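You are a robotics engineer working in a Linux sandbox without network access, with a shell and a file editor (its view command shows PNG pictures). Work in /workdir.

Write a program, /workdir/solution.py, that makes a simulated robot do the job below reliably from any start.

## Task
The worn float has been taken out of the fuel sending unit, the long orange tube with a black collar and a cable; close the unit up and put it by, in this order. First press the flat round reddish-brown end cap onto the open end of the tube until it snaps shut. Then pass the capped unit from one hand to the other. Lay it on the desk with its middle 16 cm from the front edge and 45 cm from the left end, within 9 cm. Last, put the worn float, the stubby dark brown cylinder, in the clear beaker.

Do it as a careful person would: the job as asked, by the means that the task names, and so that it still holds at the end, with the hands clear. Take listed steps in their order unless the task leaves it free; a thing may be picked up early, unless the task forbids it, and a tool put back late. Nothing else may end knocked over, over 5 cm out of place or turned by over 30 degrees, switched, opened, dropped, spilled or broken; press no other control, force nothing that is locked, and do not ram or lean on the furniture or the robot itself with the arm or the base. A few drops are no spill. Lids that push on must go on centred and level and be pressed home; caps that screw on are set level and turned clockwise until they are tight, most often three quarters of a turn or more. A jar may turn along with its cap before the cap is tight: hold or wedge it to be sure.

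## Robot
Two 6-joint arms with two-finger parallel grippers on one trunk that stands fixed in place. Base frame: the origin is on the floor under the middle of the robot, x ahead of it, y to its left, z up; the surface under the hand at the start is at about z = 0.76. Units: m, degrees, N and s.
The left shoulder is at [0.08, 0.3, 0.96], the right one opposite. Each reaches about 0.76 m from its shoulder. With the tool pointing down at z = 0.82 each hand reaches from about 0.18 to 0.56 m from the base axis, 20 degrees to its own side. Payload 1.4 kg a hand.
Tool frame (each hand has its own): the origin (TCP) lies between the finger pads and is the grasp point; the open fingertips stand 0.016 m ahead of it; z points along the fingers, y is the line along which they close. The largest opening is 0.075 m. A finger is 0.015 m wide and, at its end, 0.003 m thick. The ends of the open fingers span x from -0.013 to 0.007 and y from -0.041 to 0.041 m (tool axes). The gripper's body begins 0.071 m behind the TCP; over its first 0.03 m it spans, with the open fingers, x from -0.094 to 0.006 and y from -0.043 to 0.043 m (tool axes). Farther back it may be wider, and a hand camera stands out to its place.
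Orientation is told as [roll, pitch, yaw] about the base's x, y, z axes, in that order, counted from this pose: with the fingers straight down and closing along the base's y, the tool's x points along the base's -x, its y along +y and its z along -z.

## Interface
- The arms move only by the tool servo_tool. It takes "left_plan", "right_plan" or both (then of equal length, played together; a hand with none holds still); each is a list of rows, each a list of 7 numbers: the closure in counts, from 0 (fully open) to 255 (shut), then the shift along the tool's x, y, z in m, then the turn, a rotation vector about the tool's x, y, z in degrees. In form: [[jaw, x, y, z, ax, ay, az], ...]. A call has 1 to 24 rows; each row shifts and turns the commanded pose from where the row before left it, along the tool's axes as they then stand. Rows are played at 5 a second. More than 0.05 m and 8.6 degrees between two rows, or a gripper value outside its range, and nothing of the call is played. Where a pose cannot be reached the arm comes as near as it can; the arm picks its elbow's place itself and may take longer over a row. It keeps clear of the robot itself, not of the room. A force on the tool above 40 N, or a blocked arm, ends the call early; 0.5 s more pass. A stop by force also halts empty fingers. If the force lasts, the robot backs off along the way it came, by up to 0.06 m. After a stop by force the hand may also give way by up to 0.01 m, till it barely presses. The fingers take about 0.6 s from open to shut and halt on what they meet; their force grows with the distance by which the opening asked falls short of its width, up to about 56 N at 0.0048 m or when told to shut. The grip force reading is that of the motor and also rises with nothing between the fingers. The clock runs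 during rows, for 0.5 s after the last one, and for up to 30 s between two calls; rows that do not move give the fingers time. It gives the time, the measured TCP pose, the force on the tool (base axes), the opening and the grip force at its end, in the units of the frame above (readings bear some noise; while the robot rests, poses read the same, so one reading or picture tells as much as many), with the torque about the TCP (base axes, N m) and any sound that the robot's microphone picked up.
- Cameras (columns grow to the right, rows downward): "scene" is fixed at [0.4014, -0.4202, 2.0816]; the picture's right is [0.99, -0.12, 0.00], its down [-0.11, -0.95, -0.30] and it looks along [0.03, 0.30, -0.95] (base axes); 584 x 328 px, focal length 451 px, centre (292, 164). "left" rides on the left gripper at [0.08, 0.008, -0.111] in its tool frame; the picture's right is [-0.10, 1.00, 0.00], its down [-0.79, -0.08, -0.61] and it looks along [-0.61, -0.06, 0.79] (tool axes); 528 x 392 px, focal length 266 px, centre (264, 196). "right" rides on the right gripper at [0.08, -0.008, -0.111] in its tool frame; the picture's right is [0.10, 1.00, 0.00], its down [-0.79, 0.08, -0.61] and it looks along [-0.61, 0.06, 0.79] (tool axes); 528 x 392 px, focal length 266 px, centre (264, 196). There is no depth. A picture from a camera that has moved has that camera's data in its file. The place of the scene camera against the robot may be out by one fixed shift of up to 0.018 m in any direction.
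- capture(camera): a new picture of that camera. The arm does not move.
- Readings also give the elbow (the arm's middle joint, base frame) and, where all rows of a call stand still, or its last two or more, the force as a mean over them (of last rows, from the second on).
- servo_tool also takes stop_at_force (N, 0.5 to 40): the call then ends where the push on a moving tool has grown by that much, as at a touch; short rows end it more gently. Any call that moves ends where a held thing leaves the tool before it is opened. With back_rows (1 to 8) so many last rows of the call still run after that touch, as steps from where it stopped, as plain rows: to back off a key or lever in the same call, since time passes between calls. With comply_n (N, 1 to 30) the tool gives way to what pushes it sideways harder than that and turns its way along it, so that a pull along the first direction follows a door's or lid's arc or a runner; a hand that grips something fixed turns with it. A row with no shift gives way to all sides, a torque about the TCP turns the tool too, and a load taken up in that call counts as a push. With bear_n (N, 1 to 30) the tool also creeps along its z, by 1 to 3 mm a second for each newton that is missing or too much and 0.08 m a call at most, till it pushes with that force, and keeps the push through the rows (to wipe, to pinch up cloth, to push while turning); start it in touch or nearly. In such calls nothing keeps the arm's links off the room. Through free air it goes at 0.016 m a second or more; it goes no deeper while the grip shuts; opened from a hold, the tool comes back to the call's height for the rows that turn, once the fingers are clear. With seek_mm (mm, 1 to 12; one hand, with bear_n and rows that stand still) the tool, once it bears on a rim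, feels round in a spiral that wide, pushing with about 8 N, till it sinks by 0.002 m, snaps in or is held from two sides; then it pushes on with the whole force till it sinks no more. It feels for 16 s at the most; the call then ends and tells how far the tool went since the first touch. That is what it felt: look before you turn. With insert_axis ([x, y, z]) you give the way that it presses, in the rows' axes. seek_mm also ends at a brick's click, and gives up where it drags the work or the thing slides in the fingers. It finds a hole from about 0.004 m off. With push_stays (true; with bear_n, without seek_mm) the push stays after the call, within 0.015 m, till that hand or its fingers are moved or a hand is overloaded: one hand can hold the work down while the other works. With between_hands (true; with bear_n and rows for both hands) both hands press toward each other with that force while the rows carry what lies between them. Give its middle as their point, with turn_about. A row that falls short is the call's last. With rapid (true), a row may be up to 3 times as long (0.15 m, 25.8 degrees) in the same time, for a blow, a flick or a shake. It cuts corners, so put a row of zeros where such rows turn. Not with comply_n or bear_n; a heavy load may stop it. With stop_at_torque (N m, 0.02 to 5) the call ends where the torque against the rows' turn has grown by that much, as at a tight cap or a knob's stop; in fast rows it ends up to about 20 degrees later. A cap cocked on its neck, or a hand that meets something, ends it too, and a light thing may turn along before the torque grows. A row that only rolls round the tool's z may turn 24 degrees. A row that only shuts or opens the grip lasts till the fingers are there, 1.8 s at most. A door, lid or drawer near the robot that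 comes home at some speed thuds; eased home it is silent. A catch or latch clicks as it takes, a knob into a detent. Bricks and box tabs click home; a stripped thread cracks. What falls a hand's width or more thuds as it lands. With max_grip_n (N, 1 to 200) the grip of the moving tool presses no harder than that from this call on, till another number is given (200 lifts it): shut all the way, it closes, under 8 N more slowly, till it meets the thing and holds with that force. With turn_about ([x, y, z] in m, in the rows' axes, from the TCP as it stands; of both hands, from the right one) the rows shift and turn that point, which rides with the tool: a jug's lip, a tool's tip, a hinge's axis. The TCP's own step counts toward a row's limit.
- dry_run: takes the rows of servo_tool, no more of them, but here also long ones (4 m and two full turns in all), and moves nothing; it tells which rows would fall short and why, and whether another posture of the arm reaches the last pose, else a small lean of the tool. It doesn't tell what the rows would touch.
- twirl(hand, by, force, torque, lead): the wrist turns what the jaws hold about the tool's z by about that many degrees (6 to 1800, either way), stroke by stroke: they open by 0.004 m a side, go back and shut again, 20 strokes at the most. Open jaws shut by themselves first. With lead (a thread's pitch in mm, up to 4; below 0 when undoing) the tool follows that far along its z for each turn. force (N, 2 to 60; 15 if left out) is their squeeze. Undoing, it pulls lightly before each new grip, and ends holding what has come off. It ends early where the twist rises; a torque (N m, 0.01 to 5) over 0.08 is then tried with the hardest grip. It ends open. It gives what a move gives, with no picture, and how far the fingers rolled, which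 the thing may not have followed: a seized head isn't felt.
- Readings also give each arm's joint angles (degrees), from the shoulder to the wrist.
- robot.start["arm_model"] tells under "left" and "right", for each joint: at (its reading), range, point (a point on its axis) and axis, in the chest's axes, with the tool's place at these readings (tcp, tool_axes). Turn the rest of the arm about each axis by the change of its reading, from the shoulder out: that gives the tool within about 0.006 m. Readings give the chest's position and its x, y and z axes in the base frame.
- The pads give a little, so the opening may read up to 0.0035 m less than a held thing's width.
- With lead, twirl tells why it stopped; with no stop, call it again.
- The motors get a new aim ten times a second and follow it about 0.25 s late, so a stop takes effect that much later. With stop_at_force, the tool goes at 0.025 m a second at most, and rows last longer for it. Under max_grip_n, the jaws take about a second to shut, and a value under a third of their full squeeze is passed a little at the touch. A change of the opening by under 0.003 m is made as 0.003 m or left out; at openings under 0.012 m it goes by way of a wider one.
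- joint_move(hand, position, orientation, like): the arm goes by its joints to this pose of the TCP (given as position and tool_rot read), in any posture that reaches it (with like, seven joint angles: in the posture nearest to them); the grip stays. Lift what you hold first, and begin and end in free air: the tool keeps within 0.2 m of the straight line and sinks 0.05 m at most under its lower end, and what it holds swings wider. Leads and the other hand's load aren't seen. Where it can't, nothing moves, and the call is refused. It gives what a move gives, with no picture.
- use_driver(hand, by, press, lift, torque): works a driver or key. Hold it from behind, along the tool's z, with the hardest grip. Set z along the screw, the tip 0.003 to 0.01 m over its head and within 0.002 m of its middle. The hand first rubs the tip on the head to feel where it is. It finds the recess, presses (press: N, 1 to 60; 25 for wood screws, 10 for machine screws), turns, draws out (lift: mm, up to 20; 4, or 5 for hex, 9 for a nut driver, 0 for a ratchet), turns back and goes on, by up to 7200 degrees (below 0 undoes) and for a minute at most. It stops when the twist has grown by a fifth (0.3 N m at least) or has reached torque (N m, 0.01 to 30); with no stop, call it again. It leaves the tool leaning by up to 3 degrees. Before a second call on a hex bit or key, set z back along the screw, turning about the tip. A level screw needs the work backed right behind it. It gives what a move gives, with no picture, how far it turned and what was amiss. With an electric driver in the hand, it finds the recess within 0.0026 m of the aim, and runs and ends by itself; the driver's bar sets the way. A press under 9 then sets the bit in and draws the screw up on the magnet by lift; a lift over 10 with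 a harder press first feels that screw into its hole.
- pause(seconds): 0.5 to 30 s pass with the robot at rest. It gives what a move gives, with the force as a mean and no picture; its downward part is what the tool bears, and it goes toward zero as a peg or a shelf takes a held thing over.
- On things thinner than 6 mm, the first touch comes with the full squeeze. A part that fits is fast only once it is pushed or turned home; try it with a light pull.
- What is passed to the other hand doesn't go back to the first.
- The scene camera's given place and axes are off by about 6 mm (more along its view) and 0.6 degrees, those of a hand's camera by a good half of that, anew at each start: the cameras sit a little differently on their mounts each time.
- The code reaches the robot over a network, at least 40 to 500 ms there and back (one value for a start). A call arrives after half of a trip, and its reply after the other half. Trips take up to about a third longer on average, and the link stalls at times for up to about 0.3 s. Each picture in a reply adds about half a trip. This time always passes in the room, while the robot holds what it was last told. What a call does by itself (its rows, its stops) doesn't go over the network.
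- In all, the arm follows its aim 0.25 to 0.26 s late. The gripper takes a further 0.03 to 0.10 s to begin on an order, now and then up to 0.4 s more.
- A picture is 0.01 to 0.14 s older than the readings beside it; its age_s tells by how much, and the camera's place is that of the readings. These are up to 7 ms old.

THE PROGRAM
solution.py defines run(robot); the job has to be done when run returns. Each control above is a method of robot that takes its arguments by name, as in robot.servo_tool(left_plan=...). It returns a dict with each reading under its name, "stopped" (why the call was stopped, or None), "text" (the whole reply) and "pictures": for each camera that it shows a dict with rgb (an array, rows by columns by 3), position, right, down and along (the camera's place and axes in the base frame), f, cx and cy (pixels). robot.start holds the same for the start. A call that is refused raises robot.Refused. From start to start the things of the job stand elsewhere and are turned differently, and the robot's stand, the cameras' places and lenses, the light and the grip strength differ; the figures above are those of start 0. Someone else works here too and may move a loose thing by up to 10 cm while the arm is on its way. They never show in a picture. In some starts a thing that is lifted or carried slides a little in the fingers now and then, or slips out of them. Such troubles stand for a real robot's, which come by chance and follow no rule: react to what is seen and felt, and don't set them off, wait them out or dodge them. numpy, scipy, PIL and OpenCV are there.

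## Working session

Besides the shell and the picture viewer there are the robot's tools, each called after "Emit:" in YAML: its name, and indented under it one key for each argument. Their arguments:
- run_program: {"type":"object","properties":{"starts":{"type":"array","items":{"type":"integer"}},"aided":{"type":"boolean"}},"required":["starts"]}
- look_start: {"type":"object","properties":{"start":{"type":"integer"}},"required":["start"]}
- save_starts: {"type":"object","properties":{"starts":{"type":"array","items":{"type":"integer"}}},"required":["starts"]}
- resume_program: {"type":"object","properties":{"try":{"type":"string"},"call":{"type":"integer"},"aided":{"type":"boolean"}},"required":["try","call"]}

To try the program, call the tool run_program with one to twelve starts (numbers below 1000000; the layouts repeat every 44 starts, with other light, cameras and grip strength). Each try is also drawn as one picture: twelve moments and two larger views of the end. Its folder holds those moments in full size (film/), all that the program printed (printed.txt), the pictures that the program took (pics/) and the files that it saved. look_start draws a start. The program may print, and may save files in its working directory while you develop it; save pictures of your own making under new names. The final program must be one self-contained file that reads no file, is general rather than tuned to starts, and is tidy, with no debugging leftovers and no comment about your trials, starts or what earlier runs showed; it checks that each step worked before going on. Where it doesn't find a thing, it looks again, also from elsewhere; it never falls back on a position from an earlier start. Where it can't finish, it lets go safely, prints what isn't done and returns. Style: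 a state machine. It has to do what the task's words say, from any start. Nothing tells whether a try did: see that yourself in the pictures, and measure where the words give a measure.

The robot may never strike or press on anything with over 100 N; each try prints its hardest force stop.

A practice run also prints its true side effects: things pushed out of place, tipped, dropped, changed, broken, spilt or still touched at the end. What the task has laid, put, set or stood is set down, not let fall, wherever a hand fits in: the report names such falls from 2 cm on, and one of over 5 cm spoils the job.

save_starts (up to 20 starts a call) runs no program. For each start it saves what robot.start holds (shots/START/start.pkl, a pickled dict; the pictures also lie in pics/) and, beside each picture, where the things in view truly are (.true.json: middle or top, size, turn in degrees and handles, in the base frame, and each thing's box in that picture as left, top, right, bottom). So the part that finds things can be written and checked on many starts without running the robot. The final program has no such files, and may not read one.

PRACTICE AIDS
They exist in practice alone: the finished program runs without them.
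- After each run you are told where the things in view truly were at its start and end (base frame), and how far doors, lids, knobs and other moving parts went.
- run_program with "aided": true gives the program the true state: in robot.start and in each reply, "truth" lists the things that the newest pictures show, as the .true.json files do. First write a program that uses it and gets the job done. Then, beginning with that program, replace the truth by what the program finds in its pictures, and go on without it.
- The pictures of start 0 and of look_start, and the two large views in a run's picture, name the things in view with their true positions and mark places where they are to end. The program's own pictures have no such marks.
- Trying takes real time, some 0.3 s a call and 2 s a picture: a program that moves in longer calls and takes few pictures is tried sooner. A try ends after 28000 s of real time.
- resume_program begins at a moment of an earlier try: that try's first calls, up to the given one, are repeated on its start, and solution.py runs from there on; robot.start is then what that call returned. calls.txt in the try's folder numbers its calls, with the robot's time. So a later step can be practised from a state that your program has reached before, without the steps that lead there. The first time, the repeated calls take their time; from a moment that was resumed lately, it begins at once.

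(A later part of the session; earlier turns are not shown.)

```bash
cd /workdir && cat $(ls -d runs/* | tail -1)/id.txt
```

```text
zero 0.8 dp [ 0.  -0.2  0. ] q [-0.3 26.8 93.4 59.9 90.4 -0.3] dq [ 0.04  0.01 -0.06  0.14 -0.   -0.07] tau [-0.17 -0.11 -0.31 -0.22  0.11 -0.02]
zero 1.8 dp [ 0.  -0.2  0. ] q [-0.3 26.8 93.4 59.9 90.4 -0.3] dq [ 0.04  0.01 -0.06  0.14 -0.   -0.07] tau [-0.05 -0.13 -0.08  0.02  0.04 -0.03]
zero 2.7 dp [ 0.  -0.2  0. ] q [-0.3 26.8 93.4 59.9 90.4 -0.3] dq [ 0.04  0.01 -0.06  0.14 -0.   -0.07] tau [ 0.03  0.01 -0.09 -0.09 -0.04  0.  ]
zero 3.5 dp [ 0.  -0.2  0. ] q [-0.3 26.8 93.4 59.9 90.4 -0.3] dq [ 0.04  0.01 -0.06  0.14 -0.   -0.07] tau [-0.03  0.06  0.14  0.09  0.04 -0.05]
pause 4.7 dp [ 0.  -0.2  0. ] q [-0.3 26.8 93.4 59.9 90.4 -0.3] dq [ 0.04  0.01 -0.06  0.14 -0.   -0.07] tau [-0.    0.07  0.14  0.07 -0.03  0.  ]
pause 5.9 dp [ 0.  -0.2  0. ] q [-0.3 26.8 93.4 59.9 90.4 -0.3] dq [ 0.04  0.01 -0.06  0.14 -0.   -0.07] tau [-0.09 -0.1   0.09  0.14  0.06 -0.07]
pause 7.1 dp [ 0.  -0.2  0. ] q [-0.3 26.8 93.4 59.9 90.4 -0.3] dq [ 0.04  0.01 -0.06  0.14 -0.   -0.07] tau [ 0.02  0.11  0.01 -0.05 -0.01  0.01]
step+1 8.0 dp [-1.3 -0.8 -2. ] q [-0.2 26.8 93.4 60.1 90.4 -0.3] dq [ 0.14 -0.19 -0.26  0.14  0.2   0.13] tau [-0.28  0.45  0.61  0.23  0.14 -0.02]
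step+1 8.9 dp [-1.9 -1.3 -3.1] q [-0.2 26.8 93.3 60.3 90.4 -0.3] dq [ 0.34 -0.4  -0.36  0.14  0.39  0.34] tau [ 0.19  1.    1.39  0.55 -0.09  0.03]
step+1 9.8 dp [-1.7 -0.5 -3.9] q [ 0.1 26.8 93.  60.6 90.8 -0.1] dq [ 0.24 -0.6  -0.26  0.04  0.19  0.33] tau [-0.36  0.67  0.65  0.13  0.16 -0.09]
step+1 10.7 dp [-1.8 -0.8 -4.2] q [ 0.4 26.7 92.8 60.7 91.1 -0.1] dq [ 0.14 -0.7  -0.25  0.14  0.09  0.53] tau [-0.27  0.26 -0.39 -0.56  0.1  -0.07]
step+1 11.6 dp [-2.7 -0.2 -6.1] q [ 0.6 26.7 92.7 61.  91.   0.1] dq [ 0.14 -0.91 -0.35  0.04  0.39  0.54] tau [-0.05  1.26  1.49  0.43 -0.01 -0.09]
step+1 12.5 dp [-2.3 -0.4 -4.3] q [ 0.8 26.2 92.5 61.1 91.4  0.7] dq [ 0.14 -0.6  -0.35  0.14  0.19  0.14] tau [-0.54  0.42 -0.15 -0.46  0.27 -0.15]
step+1 13.4 dp [-2.4 -0.9 -4.9] q [ 0.8 26.2 92.1 61.5 91.4  0.7] dq [ 0.34 -0.8  -0.15 -0.06  0.39  0.34] tau [-0.31  0.64  0.61  0.09  0.11 -0.11]
step+1 14.3 dp [-1.6  0.  -4.2] q [ 1.2 25.8 92.  61.5 91.7  0.9] dq [ 0.14 -0.6  -0.25  0.14  0.29  0.33] tau [-0.34  0.19 -0.06 -0.22  0.16 -0.08]
step+1 15.2 dp [-1.9 -0.9 -5.6] q [ 1.2 25.8 91.9 61.6 91.7  0.9] dq [ 0.34 -0.81 -0.35  0.23  0.49  0.54] tau [-0.31  0.71  0.4  -0.15  0.13 -0.07]
step+1 16.1 dp [-1.5 -1.  -5.9] q [ 1.3 25.8 91.5 61.9 91.8  1. ] dq [ 0.44 -1.01 -0.14  0.13  0.59  0.64] tau [-0.28  0.59 -0.2  -0.66  0.08 -0.06]
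step-1 17.0 dp [-0.8  0.1 -3.6] q [ 1.5 25.7 91.6 61.8 91.9  1. ] dq [ 0.04 -0.7  -0.06  0.04  0.29  0.43] tau [-0.39 -0.12 -1.18 -1.03  0.17 -0.08]
step-1 17.9 dp [-0.4  0.  -1.8] q [ 1.3 25.7 91.5 61.8 91.9  1.1] dq [ 0.04 -0.49  0.24 -0.16  0.1   0.13] tau [-0.08 -0.01 -0.4  -0.38  0.02  0.  ]
step-1 18.9 dp [ 0.1  0.1 -1.2] q [ 1.2 25.7 91.8 61.5 91.9  1. ] dq [-0.06 -0.29  0.14 -0.06 -0.1   0.03] tau [ 0.18 -0.87 -1.48 -0.72 -0.11  0.04]
step-1 19.8 dp [0.1 0.6 0.3] q [ 1.1 25.7 92.  61.4 91.9  1. ] dq [-0.16 -0.09  0.14 -0.16 -0.3  -0.17] tau [ 0.15 -0.58 -1.27 -0.77 -0.03  0.03]
step-1 20.9 dp [-0.2  0.5  0.7] q [ 0.9 25.7 92.4 61.1 91.6  0.9] dq [-0.16  0.11 -0.06 -0.06 -0.2  -0.27] tau [-0.02 -0.92 -1.22 -0.43  0.01  0.05]
step-1 21.8 dp [0.4 0.5 1.7] q [ 0.7 25.8 92.5 60.8 91.4  0.9] dq [-0.16  0.21  0.04  0.04 -0.21 -0.47] tau [ 0.36  0.53  1.62  1.11 -0.16  0.1 ]
step-1 22.7 dp [1.4 0.7 3.4] q [ 0.5 25.8 92.5 60.8 91.3  0.8] dq [-0.16  0.4   0.24 -0.16 -0.31 -0.57] tau [ 0.31 -0.32 -0.01  0.24 -0.12  0.11]
step-1 23.6 dp [1.1 1.1 4.2] q [ 0.5 25.7 92.9 60.4 91.3  0.7] dq [-0.36  0.7   0.05  0.03 -0.51 -0.66] tau [ 0.31 -0.85 -1.11 -0.41 -0.16  0.07]
step-1 24.5 dp [2.  0.2 3.9] q [ 0.2 26.1 92.9 60.3 91.   0.1] dq [-0.26  0.5   0.24 -0.06 -0.41 -0.26] tau [ 0.23 -0.51 -0.03  0.36 -0.13  0.11]
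step-1 25.5 dp [1.9 0.3 4.2] q [-0.1 26.4 92.9 60.3 90.8  0. ] dq [-0.16  0.4   0.44 -0.26 -0.41 -0.36] tau [ 0.17 -0.59 -1.24 -0.69 -0.06  0.11]
step-1 26.4 dp [0.7 1.1 3.5] q [-0.1 26.4 93.6 59.8 90.8  0. ] dq [-0.36  0.6  -0.05  0.03 -0.61 -0.56] tau [ 0.28 -0.13 -0.23 -0.09 -0.09  0.06]
step-1 27.3 dp [ 0.5 -0.1  3.1] q [-0.5 26.8 93.6 59.9 90.5 -0.2] dq [-0.16  0.4   0.14 -0.27 -0.51 -0.57] tau [ 0.44 -0.05  0.48  0.51 -0.17  0.12]
step-1 28.2 dp [1.3 0.6 4.9] q [-0.5 26.8 93.6 59.8 90.5 -0.2] dq [-0.36  0.6   0.35 -0.37 -0.71 -0.76] tau [ 0.19 -0.61 -0.36  0.15 -0.08  0.08]
step-1 29.1 dp [1.8 0.5 5.4] q [-0.8 27.1 93.6 59.7 89.9 -0.9] dq [-0.26  0.5   0.55 -0.46 -0.31 -0.26] tau [-0.01 -1.01 -1.61 -0.75 -0.02 -0.  ]
step+1 30.0 dp [ 0.4 -0.2  2.3] q [-0.9 27.2 93.7 59.7 89.9 -0.9] dq [ 0.04  0.21  0.24 -0.26 -0.1  -0.07] tau [ 0.18  0.12  0.21  0.1  -0.1   0.05]
step+1 30.9 dp [ 0.4 -0.5  0.2] q [-0.8 27.2 93.7 59.6 89.9 -0.9] dq [0.14 0.01 0.04 0.04 0.1  0.13] tau [-0.03 -0.09  0.03  0.1   0.02 -0.01]
step+1 31.9 dp [-0.5 -1.  -1.5] q [-0.6 27.2 93.7 59.7 90.2 -0.8] dq [ 0.14 -0.19 -0.16  0.14 -0.    0.23] tau [-0.31  0.48  0.42  0.02  0.17 -0.11]
step+1 32.8 dp [-1.5 -1.6 -2.4] q [-0.6 27.2 93.5 60.1 90.2 -0.8] dq [ 0.34 -0.4  -0.16 -0.06  0.19  0.43] tau [-0.12  0.55  0.95  0.46  0.05 -0.05]
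step+1 33.7 dp [-0.7 -0.7 -3.8] q [-0.2 27.1 93.3 60.  90.4 -0.6] dq [ 0.14 -0.5  -0.16  0.24  0.19  0.43] tau [-0.34  0.16  0.68  0.52  0.12 -0.04]
step+1 34.6 dp [-2.2 -1.3 -5.3] q [-0.2 27.1 93.3 60.2 90.4 -0.6] dq [ 0.34 -0.7  -0.35  0.23  0.39  0.63] tau [-0.17  0.73  1.08  0.47  0.05 -0.07]
step+1 35.5 dp [-2.3 -0.1 -5.7] q [ 0.2 27.  93.1 60.4 90.7  0.1] dq [ 0.14 -0.8  -0.35  0.24  0.29  0.14] tau [-0.46  0.72  0.72  0.14  0.23 -0.15]
step+1 36.4 dp [-2.1 -0.3 -5.6] q [ 0.4 27.  92.7 60.8 91.   0.1] dq [ 0.14 -1.   -0.15  0.04  0.19  0.33] tau [ 0.04  0.44  0.47  0.1  -0.04 -0.04]
step+1 37.5 dp [-0.5 -0.8 -3.7] q [ 0.5 26.6 92.2 61.  91.2  0.3] dq [ 0.24 -0.8   0.15  0.03  0.19  0.33] tau [ 0.33  0.28  0.2  -0.03 -0.07 -0.06]
step+1 38.4 dp [-1.4 -0.7 -5.6] q [ 0.7 26.6 92.2 61.2 91.2  0.4] dq [ 0.24 -1.   -0.05  0.03  0.39  0.44] tau [-0.42  0.44 -0.12 -0.47  0.22 -0.11]
step+1 39.3 dp [-0.5 -0.8 -3.6] q [ 0.9 25.8 92.3 61.  91.5  0.7] dq [ 0.24 -0.4  -0.35  0.44  0.29  0.33] tau [ 0.05 -0.68 -2.11 -1.46  0.05 -0.06]
step+1 40.2 dp [-2.  -1.5 -5.3] q [ 0.9 25.8 92.3 61.3 91.5  0.8] dq [ 0.44 -0.61 -0.55  0.33  0.49  0.44] tau [ 0.03  0.31  0.26  0.   -0.04 -0.06]
step+1 41.1 dp [-1.7 -0.9 -5.5] q [ 1.3 25.8 91.9 61.6 91.8  1. ] dq [ 0.24 -0.81 -0.35  0.23  0.39  0.44] tau [ 0.09  0.7   0.71  0.16 -0.11 -0.04]
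step+1 42.1 dp [-1.3 -1.5 -5. ] q [ 1.3 25.8 91.3 62.1 91.8  1. ] dq [ 0.44 -1.01  0.05 -0.07  0.59  0.64] tau [ 0.04  0.44 -0.29 -0.66 -0.02 -0.08]
pause 43.3 dp [-1.3 -1.6 -5.1] q [ 1.3 25.8 91.3 62.1 91.8  1. ] dq [ 0.44 -1.01  0.05 -0.07  0.59  0.64] tau [-0.47  0.42  0.38  0.03  0.21 -0.1 ]
pause 44.5 dp [-1.3 -1.6 -5.1] q [ 1.3 25.8 91.3 62.1 91.8  1. ] dq [ 0.44 -1.01  0.05 -0.07  0.59  0.64] tau [-0.1   0.22  0.11 -0.08  0.06 -0.12]
pause 45.7 dp [-1.3 -1.6 -5.1] q [ 1.3 25.8 91.3 62.1 91.8  1. ] dq [ 0.44 -1.01  0.05 -0.07  0.59  0.64] tau [-0.04  0.43  0.18 -0.2   0.01 -0.07]
zero5 47.6 dp [-1.3 -1.6 -5.1] q [ 1.3 25.8 91.3 62.1 91.8  1. ] dq [ 0.44 -1.01  0.05 -0.07  0.59  0.64] tau [-0.1   0.92  0.83  0.09  0.02 -0.09]
zero5 49.5 dp [-1.3 -1.6 -5.1] q [ 1.3 25.8 91.3 62.1 91.8  1. ] dq [ 0.44 -1.01  0.05 -0.07  0.59  0.64] tau [-0.17  0.62  0.44 -0.06  0.05 -0.05]
zero5 51.4 dp [-1.3 -1.6 -5.1] q [ 1.3 25.8 91.3 62.1 91.8  1. ] dq [ 0.44 -1.01  0.05 -0.07  0.59  0.64] tau [-0.32  0.75  0.44 -0.14  0.1  -0.06]
zero5 53.3 dp [-1.3 -1.6 -5.1] q [ 1.3 25.8 91.3 62.1 91.8  1. ] dq [ 0.44 -1.01  0.05 -0.07  0.59  0.64] tau [-0.39  0.57  0.58  0.11  0.18 -0.1 ]
zero 57.3 dp [ 0.7 -1.1 -5.7] q [ 40.8  -4.3 102.1  28.8  74.5 -10.6] dq [ 0.09 -0.54 -0.26 -0.3  -0.25 -0.37] tau [-0.18  0.96  1.28  0.68  0.13  0.04]
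zero 58.2 dp [ 0.7 -1.1 -5.7] q [ 40.8  -4.3 102.1  28.8  74.5 -10.6] dq [ 0.09 -0.54 -0.26 -0.3  -0.25 -0.37] tau [-0.27  0.73  1.2   0.72  0.14  0.05]
zero 59.1 dp [ 0.7 -1.1 -5.7] q [ 40.8  -4.3 102.1  28.8  74.5 -10.6] dq [ 0.09 -0.54 -0.26 -0.3  -0.25 -0.37] tau [-0.08  0.45  0.64  0.35  0.05  0.06]
zero 60.1 dp [ 0.7 -1.1 -5.7] q [ 40.8  -4.3 102.1  28.8  74.5 -10.6] dq [ 0.09 -0.54 -0.26 -0.3  -0.25 -0.37] tau [-0.37  0.56  0.91  0.54  0.15  0.03]
pause 61.3 dp [ 0.7 -1.1 -5.7] q [ 40.8  -4.3 102.1  28.8  74.5 -10.6] dq [ 0.09 -0.54 -0.26 -0.3  -0.25 -0.37] tau [-0.37  0.78  1.16  0.65  0.17  0.05]
pause 62.5 dp [ 0.7 -1.1 -5.7] q [ 40.8  -4.3 102.1  28.8  74.5 -10.6] dq [ 0.09 -0.54 -0.26 -0.3  -0.25 -0.37] tau [-0.15  0.49  0.77  0.44  0.07  0.06]
pause 63.7 dp [ 0.7 -1.1 -5.7] q [ 40.8  -4.3 102.1  28.8  74.5 -10.6] dq [ 0.09 -0.54 -0.26 -0.3  -0.25 -0.37] tau [-0.64  0.57  0.8   0.44  0.3   0.  ]
step+1 64.6 dp [ 2.  -1.  -7.2] q [ 40.8  -4.3 101.9  28.8  74.5 -10.6] dq [ 0.29 -0.76 -0.24 -0.1  -0.05 -0.17] tau [-0.31  0.95  1.21  0.58  0.16  0.01]
step+1 65.5 dp [ 2.4  0.3 -5.6] q [ 41.   -4.3 101.5  28.8  74.5 -10.6] dq [ 0.29 -0.95 -0.04  0.1   0.15  0.03] tau [-0.24  1.07  0.97  0.27  0.16 -0.05]
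step+1 66.4 dp [ 3.4 -0.3 -6.4] q [ 41.1  -4.4 101.2  29.2  74.6 -10.6] dq [ 0.38 -1.05  0.06 -0.1   0.24  0.23] tau [-0.53  0.71 -0.05 -0.37  0.26 -0.13]
step+1 67.3 dp [ 2.3 -0.3 -4.5] q [ 41.3  -4.9 101.   29.4  74.6 -10.5] dq [ 0.39 -0.75  0.05 -0.1   0.44  0.33] tau [-0.66 -0.49 -1.73 -1.16  0.34 -0.15]
step+1 68.2 dp [ 1.7  0.4 -6. ] q [ 41.6  -5.  101.   29.4  74.7 -10.3] dq [ 0.29 -0.85 -0.14  0.1   0.54  0.33] tau [-0.02  0.54  0.63  0.24  0.03 -0.09]
step+1 69.1 dp [ 1.8  0.5 -6.3] q [ 41.9  -5.2 100.7  29.7  75.2 -10.1] dq [ 0.19 -0.85 -0.04  0.    0.24  0.33] tau [-0.46  0.48 -0.23 -0.46  0.22 -0.19]
step+1 70.0 dp [ 0.4  0.3 -3.3] q [ 42.2  -5.8 100.5  30.1  75.5  -9.7] dq [ 0.09 -0.44 -0.05 -0.2   0.15  0.13] tau [-0.34 -0.25 -1.57 -1.14  0.14 -0.17]
step+1 70.9 dp [ 1.2 -0.  -5. ] q [ 42.3  -5.9 100.4  30.1  75.6  -9.7] dq [ 0.19 -0.55 -0.15  0.    0.25  0.33] tau [-0.71  0.95  1.44  0.73  0.31 -0.13]
step+1 71.8 dp [ 1.2  0.5 -6.6] q [ 42.5  -5.9 100.4  30.1  75.8  -9.6] dq [ 0.19 -0.75 -0.34  0.2   0.24  0.43] tau [-0.29  1.44  1.55  0.56  0.16 -0.14]
step+1 72.7 dp [ 1.2 -0.  -6.6] q [ 42.7  -6.3 100.4  30.2  76.   -9.2] dq [ 0.19 -0.55 -0.54  0.3   0.25  0.23] tau [-0.39  0.47  0.09 -0.13  0.19 -0.06]
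step-1 73.6 dp [ 0.1  0.  -4.6] q [ 42.6  -6.3 100.4  30.2  76.   -9.3] dq [ 0.09 -0.35 -0.35  0.1   0.05  0.13] tau [ 0.35  0.5   0.61  0.29 -0.12  0.09]
step-1 74.5 dp [-0.4 -0.  -2.2] q [ 42.5  -6.3 100.4  30.1  75.9  -9.3] dq [-0.01 -0.14 -0.15  0.   -0.05 -0.07] tau [-0.3   0.12 -0.17 -0.17  0.16 -0.05]
step-1 75.5 dp [-1.1  1.   0.2] q [ 42.6  -6.2 100.4  29.9  76.   -9.2] dq [-0.31 -0.04  0.05  0.   -0.35 -0.37] tau [-0.08  0.24  0.9   0.57  0.03 -0.05]
step-1 76.4 dp [-1.4  0.4  2.5] q [ 42.2  -6.2 100.4  29.9  75.5  -9.5] dq [-0.11  0.16  0.25 -0.2  -0.05 -0.27] tau [ 0.17 -0.48 -0.54 -0.17 -0.09  0.07]
step-1 77.3 dp [-1.4  0.4  4.1] q [ 42.1  -6.2 100.5  29.8  75.6  -9.6] dq [-0.21  0.36  0.35 -0.3  -0.35 -0.37] tau [ 0.26 -0.63  0.02  0.3  -0.19  0.11]
step-1 78.2 dp [-2.3  0.4  5.5] q [ 42.1  -6.2 100.7  29.6  75.5  -9.6] dq [-0.41  0.55  0.36 -0.3  -0.46 -0.57] tau [ 0.42 -0.72 -0.72 -0.22 -0.18  0.09]
step-1 79.1 dp [-1.6 -1.1  2.8] q [ 41.7  -5.9 101.2  29.3  75.3 -10.3] dq [-0.21  0.46  0.05 -0.2  -0.45 -0.07] tau [ 0.28  0.13  0.9   0.7  -0.07  0.14]
step-1 80.0 dp [-1.2 -1.3  4.5] q [ 41.4  -5.9 101.3  29.1  75.1 -10.4] dq [-0.11  0.65  0.15 -0.2  -0.45 -0.17] tau [ 0.11 -0.49 -0.49 -0.13 -0.07  0.11]
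step-1 80.9 dp [-0.8 -1.2  2.4] q [ 41.1  -5.4 101.7  28.9  74.7 -10.6] dq [-0.01  0.36 -0.05 -0.2  -0.25 -0.17] tau [ 0.3  -0.24  0.12  0.22 -0.1   0.1 ]
step-1 81.8 dp [-0.5 -1.4  4.2] q [ 40.9  -5.4 101.7  28.8  74.5 -10.7] dq [-0.01  0.56  0.15 -0.3  -0.25 -0.27] tau [ 0.56 -0.93 -1.31 -0.6  -0.24  0.14]
step-1 82.7 dp [-0.7 -1.   3.6] q [ 40.7  -5.2 102.1  28.3  74.4 -10.8] dq [-0.01  0.56 -0.05 -0.   -0.35 -0.37] tau [-0.   -0.46 -0.59 -0.22  0.    0.1 ]
step-1 83.6 dp [-0.7 -1.2  4.2] q [ 40.6  -5.  102.1  28.3  74.3 -11.2] dq [-0.11  0.55  0.15 -0.2  -0.45 -0.17] tau [ 0.07 -0.35 -0.23 -0.02 -0.03  0.08]
step-1 84.5 dp [-0.6 -1.   4. ] q [ 40.3  -4.6 102.1  28.3  73.9 -11.4] dq [-0.01  0.36  0.35 -0.4  -0.25 -0.17] tau [ 0.18 -0.11  0.32  0.31 -0.07  0.09]
step-1 85.4 dp [-0.8 -1.2  5.1] q [ 40.1  -4.5 102.3  28.1  73.7 -11.5] dq [-0.01  0.45  0.35 -0.4  -0.25 -0.27] tau [ 0.14 -0.68 -0.71 -0.25 -0.1   0.08]
step+1 86.3 dp [ 0.  -0.9  3.1] q [ 40.2  -4.5 102.3  28.1  73.7 -11.5] dq [ 0.09  0.26  0.15 -0.2  -0.05 -0.07] tau [ 0.05 -0.5  -0.85 -0.48 -0.03  0.02]
step+1 87.2 dp [ 0.7 -1.2  0.9] q [ 40.3  -4.6 102.3  28.1  73.8 -11.5] dq [ 0.19  0.16 -0.06  0.    0.05  0.13] tau [-0.3  -0.99 -1.69 -0.88  0.08 -0.07]
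step+1 88.2 dp [ 1.4 -1.4 -1.2] q [ 40.4  -4.5 102.3  28.2  73.8 -11.5] dq [ 0.29 -0.14 -0.25  0.1   0.25  0.33] tau [-0.11  0.14  0.35  0.22  0.05 -0.05]
step+1 89.1 dp [ 1.4 -1.2 -2.3] q [ 40.5  -4.5 102.   28.5  73.8 -11.5] dq [ 0.39 -0.34 -0.15  0.    0.45  0.53] tau [ 0.01  0.97  1.77  0.97  0.01 -0.  ]
step+1 90.0 dp [ 1.1 -0.4 -4.1] q [ 40.8  -4.6 101.9  28.6  74.  -11. ] dq [ 0.29 -0.45 -0.25  0.1   0.45  0.23] tau [-0.53 -0.11 -1.36 -1.04  0.22 -0.17]
step+1 90.9 dp [ 1.5 -0.6 -6.6] q [ 40.9  -4.6 101.9  28.8  74.2 -10.9] dq [ 0.39 -0.66 -0.44  0.1   0.44  0.33] tau [ 0.38  1.48  2.23  1.12 -0.11  0.06]
step+1 91.8 dp [ 2.2 -0.6 -6.3] q [ 41.1  -4.7 101.5  29.1  74.3 -10.8] dq [ 0.39 -0.75 -0.24 -0.    0.54  0.43] tau [-0.39  0.42  0.53  0.19  0.17 -0.12]
step+1 92.7 dp [ 2.  -0.6 -5.8] q [ 41.4  -5.  101.3  29.2  74.8 -10.6] dq [ 0.29 -0.65 -0.24  0.1   0.24  0.43] tau [-0.22  0.85  1.04  0.44  0.11 -0.1 ]
step+1 93.6 dp [ 2.1 -0.7 -3.9] q [ 41.5  -5.4 101.1  29.4  74.8 -10.5] dq [ 0.39 -0.45 -0.25  0.1   0.44  0.53] tau [ 0.04  0.05 -0.5  -0.43  0.01 -0.05]
step+1 94.5 dp [ 1.9 -0.2 -6.1] q [ 41.7  -5.4 101.   29.5  74.9 -10.3] dq [ 0.39 -0.65 -0.34  0.2   0.54  0.53] tau [-0.39  0.63  0.5   0.08  0.17 -0.15]
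step+1 95.4 dp [ 2.2 -0.  -7.6] q [ 41.9  -5.4 100.9  29.6  74.9 -10.3] dq [ 0.38 -0.86 -0.43  0.29  0.74  0.73] tau [-0.46  0.96  1.01  0.36  0.19 -0.1 ]
step+1 96.4 dp [ 1.6  0.1 -6. ] q [ 42.1  -5.9 100.7  29.8  75.2  -9.9] dq [ 0.39 -0.55 -0.44  0.3   0.64  0.53] tau [-0.08  0.16 -0.19 -0.25  0.02 -0.09]
step+1 97.3 dp [ 1.6  0.  -7.9] q [ 42.3  -5.9 100.7  29.9  75.3  -9.8] dq [ 0.39 -0.74 -0.66  0.4   0.75  0.63] tau [-0.25  1.2   1.22  0.42  0.14 -0.09]
step+1 98.2 dp [ 2.   1.1 -6.3] q [ 42.8  -6.1 100.1  30.2  76.   -9.5] dq [ 0.09 -0.75 -0.24  0.3   0.24  0.53] tau [-0.37  0.53  0.14 -0.13  0.14 -0.09]
pause 99.4 dp [ 2.   1.1 -6.4] q [ 42.8  -6.  100.1  30.2  76.   -9.5] dq [ 0.09 -0.85 -0.24  0.3   0.24  0.53] tau [-0.15  0.51  0.51  0.18  0.07 -0.03]
pause 100.6 dp [ 2.   1.1 -6.4] q [ 42.8  -6.  100.1  30.2  76.   -9.5] dq [ 0.09 -0.85 -0.24  0.3   0.24  0.53] tau [-0.4   0.76  0.63  0.16  0.19 -0.1 ]
pause 101.9 dp [ 2.   1.1 -6.4] q [ 42.8  -6.  100.1  30.2  76.   -9.5] dq [ 0.09 -0.85 -0.24  0.3   0.24  0.53] tau [-0.57  0.44  0.12 -0.14  0.21 -0.14]
zero5 103.8 dp [ 2.   1.1 -6.4] q [ 42.8  -6.  100.1  30.2  76.   -9.5] dq [ 0.09 -0.85 -0.24  0.3   0.24  0.53] tau [-0.3   0.66  0.6   0.16  0.12 -0.11]
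zero5 105.7 dp [ 2.   1.1 -6.4] q [ 42.8  -6.  100.1  30.2  76.   -9.5] dq [ 0.09 -0.85 -0.24  0.3   0.24  0.53] tau [-0.26  0.77  0.66  0.17  0.11 -0.12]
zero5 107.6 dp [ 2.   1.1 -6.4] q [ 42.8  -6.  100.1  30.2  76.   -9.5] dq [ 0.09 -0.85 -0.24  0.3   0.24  0.53] tau [-0.18  0.38  0.17 -0.04  0.08 -0.1 ]
zero5 109.5 dp [ 2.   1.1 -6.4] q [ 42.8  -6.  100.1  30.2  76.   -9.5] dq [ 0.09 -0.85 -0.24  0.3   0.24  0.53] tau [-0.27  0.46  0.39  0.08  0.11 -0.09]
```

```bash
cd /workdir && cat dev/e2.py dev/e3.py; cut -c1-150 runs/007_start0/calls.txt | head -60; cut -c1-220 runs/007_start0/printed.txt | head -60
```

```text
def main(robot):
    g=Rig(robot); T=truth(robot.start)
    cap=np.array(T['sender end cap']['centre'])
    R=from_rpy([0,-20,25])
    g.move('right',g.cmd['right'][0]+[0,0,0.03],tag='up')
    goto(g,'right',cap+[0,0,0.12],R,n=0)
    goto(g,'right',cap+[0,0,0.04],R)
    p=seen(g,'right',cap,0.765)
    goto(g,'right',p+[0,0,0.035],R)
    g.move('right',g.cmd['right'][0]+[0,0,-0.05],step=0.003,stop_at_force=5,tag='touch')
    z=g.pose('right')[0][2]-0.016
    p=seen(g,'right',cap,z+0.005)
    goto(g,'right',p+[0,0,0.002]-R[:,2]*0.012+R[:,0]*0.002,R)
    g.cap('right')
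    g.move('right',g.cmd['right'][0]+[0,0,-0.02],step=0.002,stop_at_force=4,tag='touch')
    g.cap('right')
    g.move('right',jaw=255,tag='grip',max_grip_n=20); g.cap('right')
    g.move('right',jaw=255,tag='grip',max_grip_n=200); g.cap('right')
    g.move('right',g.cmd['right'][0]+[-0.03,0,0.12],tag='lift'); g.cap('right'); say(g)
    a=np.radians(65);e=np.radians(0);u=np.array([-np.cos(a)*np.cos(e),-np.sin(a)*np.cos(e),np.sin(e)])
    g.move('right',[0.36,0.04,1.0],frame(-u,[0,0,-1]),tag='show'); g.cap('right')
    g.move('left',[0.36,0.25,0.97])
    g.move('left',[0.39,0.08,1.02],frame([0.4,-1,-0.6],[0,0,-1]),tag='look'); g.cap('left'); say(g)
    g.move('right',[0.34,-0.08,1.0])
    t=T['fuel sending unit']; a=np.radians(t['yaw']-25); ax=np.array([np.cos(a),np.sin(a),0]); G=np.array(t['centre'])-0.01*ax
    g.move('left',[0.39,0.2,0.97],frame([0,0,-1],ax))
    goto(g,'left',G+[0,0,0.07],frame([0,0,-1],ax)); g.cap('left')
    goto(g,'left',G+[0,0,-0.005]); g.cap('left')
    g.move('left',jaw=255,tag='grip'); g.cap('left'); say(g)
    g.move('left',g.cmd['left'][0]+[0,0,0.08],tag='lift',hold=3); g.cap('left'); say(g)
def mate(a,el,E):
    ar=np.radians(a);e=np.radians(el);u=np.array([-np.cos(ar)*np.cos(e),-np.sin(ar)*np.cos(e),np.sin(e)]); E=np.array(E)
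    return u,E,E-0.2*u,frame(np.cross(np.cross(u,[0,0,-1]),u),u),frame(-u,[0,0,-1])@rot([0,-np.radians(21),0])
def main(robot):
    g=Rig(robot)
    g.move('left',[0.45,0.22,0.90])
    for a,el,E in((80,20,[0.37,0.08,0.98]),(80,32,[0.38,0.06,1.01])):
        u,E,pl,Rl,Rr=mate(a,el,E)
        g.move('right',E+0.10*u,Rr)
        goto(g,'left',pl,Rl,n=1); say(g); g.cap('left')
        for d in(0.09,0.06,0.04,0.03):
            g.move('right',E+d*u,Rr); g.cap('right')
1 1.0 s servo_tool
2 3.5 s servo_tool
3 4.8 s servo_tool
4 5.7 s servo_tool
5 6.6 s servo_tool
6 6.8 s capture
7 7.8 s servo_tool
8 8.7 s servo_tool
9 9.7 s servo_tool
10 13.2 s servo_tool
11 13.4 s capture
12 14.4 s servo_tool
13 15.3 s servo_tool
14 16.2 s servo_tool
15 16.4 s capture
16 18.6 s servo_tool
17 18.8 s capture
18 22.0 s servo_tool
19 22.2 s capture
20 23.2 s servo_tool
21 23.4 s capture
22 25.3 s servo_tool
23 25.5 s capture
24 25.8 s capture
25 28.9 s servo_tool
26 29.1 s capture
27 30.8 s servo_tool
28 34.2 s servo_tool
29 34.5 s capture
30 34.8 s capture
31 36.6 s servo_tool
32 39.7 s servo_tool
33 41.6 s servo_tool
34 42.6 s servo_tool
35 43.6 s servo_tool
36 43.9 s capture
37 45.5 s servo_tool
38 46.4 s servo_tool
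39 46.6 s capture
40 48.3 s servo_tool
41 48.5 s capture
42 48.8 s capture
43 50.2 s servo_tool
44 50.4 s capture
45 50.7 s capture
up t=1.0 right p=[ 0.3944 -0.3027  0.9079] dp=[-1.9  0.3 -6.2] dR=[-0.   0.8 -0. ] F=[-0.8, -0.2, -2.9] T=[-0.02, -0.06, 0.03] w=0.0751 g=0.1 q=[-0.2, 25.9, 0.0, 89.4, 65.8, 90.4, -0.3] dq=[-0.  -0.6 -0.7  0.5 -0.  -0. ]
 t=3.5 right p=[ 0.4632 -0.0676  0.8859] dp=[-3.8 -0.6  0.9] dR=[ 0.3  0.5 -0. ] F=[-6.1, -3.5, 0.1] T=[0.0, 0.08, -0.02] w=0.0751 g=0.0 q=[29.9, 36.6, 0.0, 77.4, 46.2, 91.3, 4.8] dq=[ 0.   0.6 -0.8 -0.1  0.5 -0.2] []
 t=4.8 right p=[ 0.4695 -0.0646  0.8108] dp=[2.5 2.4 5.8] dR=[ 0.8 -0.4 -0.1] F=[0.8, 0.7, 2.3] T=[-0.03, 0.11, -0.04] w=0.0751 g=0.0 q=[29.9, 42.6, 0.0, 85.4, 31.4, 91.3, 4.9] dq=[ 0.1  0.4  0.5 -0.2  0.5 -0.2] []
  fix t=5.7 right p=[ 0.4672 -0.0669  0.806 ] dp=[2.7 2.5 6.8] dR=[ 0.7 -0.4 -0.3] F=[-0.4, 0.8, 2.9] T=[0.06, 0.05, -0.03] w=0.0751 g=0.0 q=[30.0, 42.9, 0.0, 85.8, 31.3, 91.9, 4.9] dq=[ 0.   0.5  0.7 -0.5  0.3 -0.4] []
     err [0.2 0.1 1. ]
  fix t=6.6 right p=[ 0.4668 -0.0666  0.8047] dp=[2.5 2.9 6.5] dR=[ 0.6 -0.5 -0.6] F=[1.1, 0.0, 1.9] T=[0.02, 0.09, 0.0] w=0.0751 g=0.0 q=[30.0, 43.0, 0.0, 86.0, 31.1, 91.9, 4.9] dq=[-0.1  0.5  0.7 -0.4  0.1 -0.7] []
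     err [-0.2  0.4 -0.3]
seen [ 0.4623 -0.0745  0.765 ] [ 230   93   61   61 2601]
 t=7.8 right p=[ 0.4604 -0.0729  0.7957] dp=[-1.9  1.6 -4.3] dR=[-0.4  0.7 -0.3] F=[4.7, 4.0, -0.8] T=[-0.02, 0.06, -0.02] w=0.0751 g=0.0 q=[29.7, 42.8, 0.0, 88.6, 29.5, 91.7, 4.7] dq=[-0.3 -0.9  0.7 -0.6 -0.2 -0.6] []
  fix t=8.7 right p=[ 0.4621 -0.0755  0.7984] dp=[-2.   0.5 -5.9] dR=[-0.6  0.8 -0.2] F=[7.3, 4.2, -2.3] T=[0.01, 0.07, -0.05] w=0.0751 g=0.1 q=[29.3, 42.1, 0.0, 89.2, 28.9, 91.5, 3.9] dq=[-0.2 -1.1  0.6 -0.5 -0.2 -0.3] 
     err [-0.1622 -1.0305 -1.6   ]
  fix t=9.7 right p=[ 0.4622 -0.0759  0.7997] dp=[-2.1 -0.9 -6.2] dR=[-0.5  0.5 -0.1] F=[-3.0, -1.1, -0.8] T=[0.03, -0.06, 0.04] w=0.0751 g=0.1 q=[29.3, 41.5, 0.0, 90.0, 28.3, 91.5, 3.9] dq=[-0.1 -0.7 -0.1  0.2 -0.3 -0.1
     err [-0.0622 -1.4305 -0.3   ]
touch t=13.2 right p=[ 0.4646 -0.0747  0.7751] dp=[ 0.3  0.3 19.2] dR=[ 0.  -0.4 -0.1] F=[0.6, 0.6, 0.4] T=[-0.01, 0.01, 0.0] w=0.0751 g=0.1 q=[29.3, 44.0, 0.0, 92.1, 22.6, 91.5, 3.9] dq=[-0.1  2.5  0.3 -2.5 -0.3 -0.1] [
seen [ 0.4582 -0.0757  0.7641] [ 232  143   75   46 2301]
 t=14.4 right p=[ 0.4556 -0.0785  0.7754] dp=[ 2.8 -0.3 -1.3] dR=[ 0.1 -0.1  0.1] F=[6.4, 3.3, -1.5] T=[0.03, 0.01, -0.05] w=0.0751 g=0.0 q=[29.3, 43.1, 0.0, 93.5, 23.3, 91.3, 4.0] dq=[ 0.2 -0.5  0.6  0.1  0.2  0.3] []
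  fix t=15.3 right p=[ 0.4514 -0.0796  0.7754] dp=[ 1.4 -1.6 -2.6] dR=[0.  0.4 0.2] F=[4.0, -0.6, 0.7] T=[0.14, 0.02, 0.13] w=0.0751 g=0.0 q=[29.5, 42.7, 0.0, 94.2, 23.7, 91.4, 4.2] dq=[ 0.4 -0.6  0.4 -0.1  0.4  0.4] []
     err [-1.408  -1.3628 -1.2923]
  fix t=16.2 right p=[ 0.4511 -0.0788  0.7753] dp=[-0.3 -2.2 -4. ] dR=[-0.1  0.7  0.2] F=[1.6, 0.5, -1.6] T=[0.07, -0.08, 0.01] w=0.0751 g=0.1 q=[29.6, 42.7, 0.0, 94.1, 23.7, 91.5, 4.3] dq=[ 0.3 -0.7  0.3 -0.3  0.4  0.4]
     err [-1.708  -0.5628 -1.3923]
touch t=18.6 right p=[ 0.4525 -0.077   0.7749] dp=[ 1.1 -0.4 15.6] dR=[0.2 0.2 0.3] F=[2.1, 0.2, 0.1] T=[0.09, 0.03, 0.0] w=0.0751 g=0.1 q=[29.7, 42.7, 0.0, 94.3, 22.9, 91.5, 4.3] dq=[ 0.2  1.8  1.  -2.8  0.5  0.4] ["sto
grip t=22.0 right p=[ 0.4517 -0.0759  0.7749] dp=[-0.8  1.1  0. ] dR=[-0.   0.  -0.2] F=[-2.7, -1.5, 0.4] T=[0.06, -0.01, -0.02] w=0.042 g=16.6 q=[29.9, 42.7, 0.0, 94.4, 22.8, 91.6, 4.7] dq=[-0.2  0.  -0.   0.  -0.1 -0.4
grip t=23.2 right p=[ 0.4515 -0.0758  0.7752] dp=[-1.   1.2  0.3] dR=[-0.   0.  -0.2] F=[-0.2, -0.5, 1.4] T=[0.06, -0.12, 0.0] w=0.0409 g=53.3 q=[29.9, 42.7, 0.0, 94.4, 22.9, 91.6, 4.7] dq=[-0.2  0.1 -0.1 -0.  -0.1 -0.4]
lift t=25.3 right p=[ 0.4199 -0.0771  0.8876] dp=[-2.6 -0.1 -7.3] dR=[-0.7  1.   0.1] F=[-1.1, -1.7, -3.9] T=[0.09, -0.08, 0.09] w=0.0406 g=52.9 q=[32.1, 27.7, 0.0, 90.8, 42.6, 92.3, 6.4] dq=[-0.2 -1.  -0.1 -0.2 -0.1 -0.
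   TRUE {'name': 'fuel sending unit', 'centre': [0.51, 0.187, 0.794], 'size': [0.077, 0.069, 0.383], 'yaw': -166.0, 'tilt': 93, 'foot_top_z': [0.744, 0.844]}
   TRUE {'name': 'sender end cap', 'centre': [0.435, -0.067, 0.877], 'size': [0.045, 0.045, 0.01], 'yaw': -93.0, 'tilt': 1, 'foot_top_z': [0.871, 0.882]}
   TRUE {'name': 'sender connector', 'centre': [0.409, 0.159, 0.767], 'size': [0.022, 0.015, 0.07], 'yaw': 60.0, 'tilt': 90, 'foot_top_z': [0.76, 0.775]}
show t=28.9 right p=[0.3624 0.04   1.003 ] dp=[2.4 0.  3. ] dR=[-0.1  0.  -0.6] F=[-0.1, 0.1, 2.3] T=[-0.07, 0.16, -0.06] w=0.0409 g=54.5 q=[39.5, 5.1, 0.0, 142.7, -57.6, 65.2, -0.1] dq=[-0.   0.4  0.6 -1.1 -0.6  0.1] []
 t=30.8 left p=[0.3578 0.2519 0.9654] dp=[-2.2  1.9 -4.6] dR=[ 0.   0.6 -0.2] F=[5.1, 0.5, 0.2] T=[-0.01, 0.0, -0.07] w=0.0751 g=0.1 q=[8.2, 16.7, 0.0, 88.8, 75.1, 90.3, 8.0] dq=[ 0.3 -0.  -1.1  0.5  0.1  0.5] []
look t=34.2 left p=[0.3983 0.0935 1.0145] dp=[ 8.3 13.5 -5.5] dR=[ 2.7 -0.3  3.3] F=[-2.3, 3.1, -1.1] T=[-0.03, 0.11, 0.03] w=0.0748 g=0.1 q=[19.4, -5.1, 0.0, 117.1, 18.7, 53.1, -28.9] dq=[ 0.9 -0.1  0.1 -1.1 -3.5  0.6] 
   TRUE {'name': 'fuel sending unit', 'centre': [0.51, 0.187, 0.794], 'size': [0.077, 0.069, 0.383], 'yaw': -166.0, 'tilt': 93, 'foot_top_z': [0.744, 0.844]}
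   TRUE {'name': 'sender end cap', 'centre': [0.368, 0.052, 1.022], 'size': [0.045, 0.045, 0.01], 'yaw': -37.0, 'tilt': 69, 'foot_top_z': [0.991, 1.052]}
   TRUE {'name': 'sender connector', 'centre': [0.409, 0.159, 0.767], 'size': [0.022, 0.015, 0.07], 'yaw': 60.0, 'tilt': 90, 'foot_top_z': [0.76, 0.775]}
 t=36.6 right p=[ 0.3423 -0.078   1.0024] dp=[2.3 2.  2.4] dR=[-0.1 -0.5 -0.4] F=[2.2, 2.3, 0.0] T=[0.05, -0.06, -0.1] w=0.0409 g=54.1 q=[18.9, -12.3, 0.0, 159.0, -56.9, 44.3, -0.4] dq=[-0.6  0.   0.6 -0.4 -1.   0.4] []
 t=39.7 left p=[0.3889 0.1991 0.9715] dp=[-1.1 -0.9  1.5] dR=[-0.5 -0.1 -0.8] F=[-7.7, 1.7, -3.5] T=[-0.04, -0.05, -0.05] w=0.0751 g=0.1 q=[16.3, 25.9, 0.0, 74.6, 79.3, 89.6, 4.5] dq=[-0.1  0.4 -0.2  0.   0.5  0.7] []
 t=41.6 left p=[0.5155 0.184  0.8673] dp=[-4.3 -1.1  3.3] dR=[-0.3 -0.  -0. ] F=[-5.0, 0.2, 0.0] T=[-0.01, -0.02, 0.06] w=0.0751 g=0.1 q=[13.9, 69.8, 0.0, 21.0, 89.0, 89.8, 3.0] dq=[-0.1 -0.6  1.8 -0.3  0.3 -0.1] []
  fix t=42.6 left p=[0.5177 0.1834 0.8691] dp=[-6.4 -2.8  8.4] dR=[-0.8 -0.8 -0. ] F=[2.2, -0.5, 2.5] T=[0.02, 0.03, 0.07] w=0.0751 g=0.0 q=[13.9, 69.8, 0.0, 20.5, 88.9, 89.8, 3.0] dq=[ -0.3  13.7 -19.3   0.    0.6  -0.3
     err [-2.1163 -1.6919  5.1   ]
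  fix t=43.6 left p=[0.5176 0.1857 0.8588] dp=[-8.6 -2.2  3.2] dR=[-0.8 -0.7  0.2] F=[3.7, -1.1, 0.5] T=[-0.01, 0.05, 0.07] w=0.0751 g=0.1 q=[13.7, 71.1, 0.0, 20.4, 88.7, 89.9, 2.9] dq=[-0.2 -1.3  3.5 -2.7  0.7 -0.4] []
     err [-2.2163  0.6081 -5.2   ]
 t=45.5 left p=[0.5173 0.1846 0.7962] dp=[-2.5 -0.5  7.2] dR=[-0.7 -0.8 -0. ] F=[-12.1, 3.3, 1.0] T=[-0.06, -0.05, -0.03] w=0.0751 g=0.0 q=[13.9, 67.7, 0.0, 41.4, 70.8, 90.1, 2.9] dq=[ 0.   3.5 -5.1  2.5  0.5  0. ] []
  fix t=46.4 left p=[0.5193 0.1852 0.7883] dp=[-3.  -0.4  6.5] dR=[-0.6 -0.7 -0. ] F=[-13.5, 3.7, 1.9] T=[-0.04, -0.08, -0.04] w=0.0751 g=0.0 q=[13.9, 71.3, 0.0, 36.3, 73.4, 90.5, 2.9] dq=[ 0.   4.3 -7.1  3.5  0.5  0. ] 
     err [-0.5163  0.1081 -0.7   ]
grip t=48.3 left p=[0.5195 0.1851 0.7884] dp=[-2.8 -0.5  6.6] dR=[-0.6 -0.8 -0.1] F=[-4.7, 0.9, -0.7] T=[-0.03, 0.02, -0.02] w=0.0432 g=55.7 q=[14.0, 71.3, 0.0, 36.4, 73.3, 90.7, 2.9] dq=[-0.   4.5 -7.2  3.7  0.4  0.1] [
   TRUE {'name': 'fuel sending unit', 'centre': [0.51, 0.188, 0.794], 'size': [0.077, 0.069, 0.383], 'yaw': -164.0, 'tilt': 93, 'foot_top_z': [0.744, 0.844]}
   TRUE {'name': 'sender end cap', 'centre': [0.341, -0.06, 1.023], 'size': [0.045, 0.045, 0.01], 'yaw': -35.0, 'tilt': 69, 'foot_top_z': [0.993, 1.053]}
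   TRUE {'name': 'sender connector', 'centre': [0.408, 0.159, 0.767], 'size': [0.022, 0.015, 0.07], 'yaw': 60.0, 'tilt': 90, 'foot_top_z': [0.76, 0.775]}
lift t=50.2 left p=[0.5141 0.1854 0.8401] dp=[ -8.2  -0.2 -21.7] dR=[-0.2  0.5 -0.1] F=[4.8, -0.6, -2.9] T=[0.02, 0.14, 0.0] w=0.0432 g=55.5 q=[14.1, 73.8, 0.0, 19.7, 88.8, 90.7, 3.0] dq=[-0.1 -4.9  4.6 -3.   0.3 -0. ] [
   TRUE {'name': 'fuel sending unit', 'centre': [0.506, 0.189, 0.845], 'size': [0.077, 0.069, 0.383], 'yaw': -145.0, 'tilt': 92, 'foot_top_z': [0.799, 0.89]}
   TRUE {'name': 'sender end cap', 'centre': [0.342, -0.06, 1.023], 'size': [0.045, 0.045, 0.01], 'yaw': -35.0, 'tilt': 69, 'foot_top_z': [0.993, 1.053]}
   TRUE {'name': 'sender connector', 'centre': [0.408, 0.161, 0.77], 'size': [0.022, 0.015, 0.07], 'yaw': 62.0, 'tilt': 80, 'foot_top_z': [0.756, 0.785]}
```

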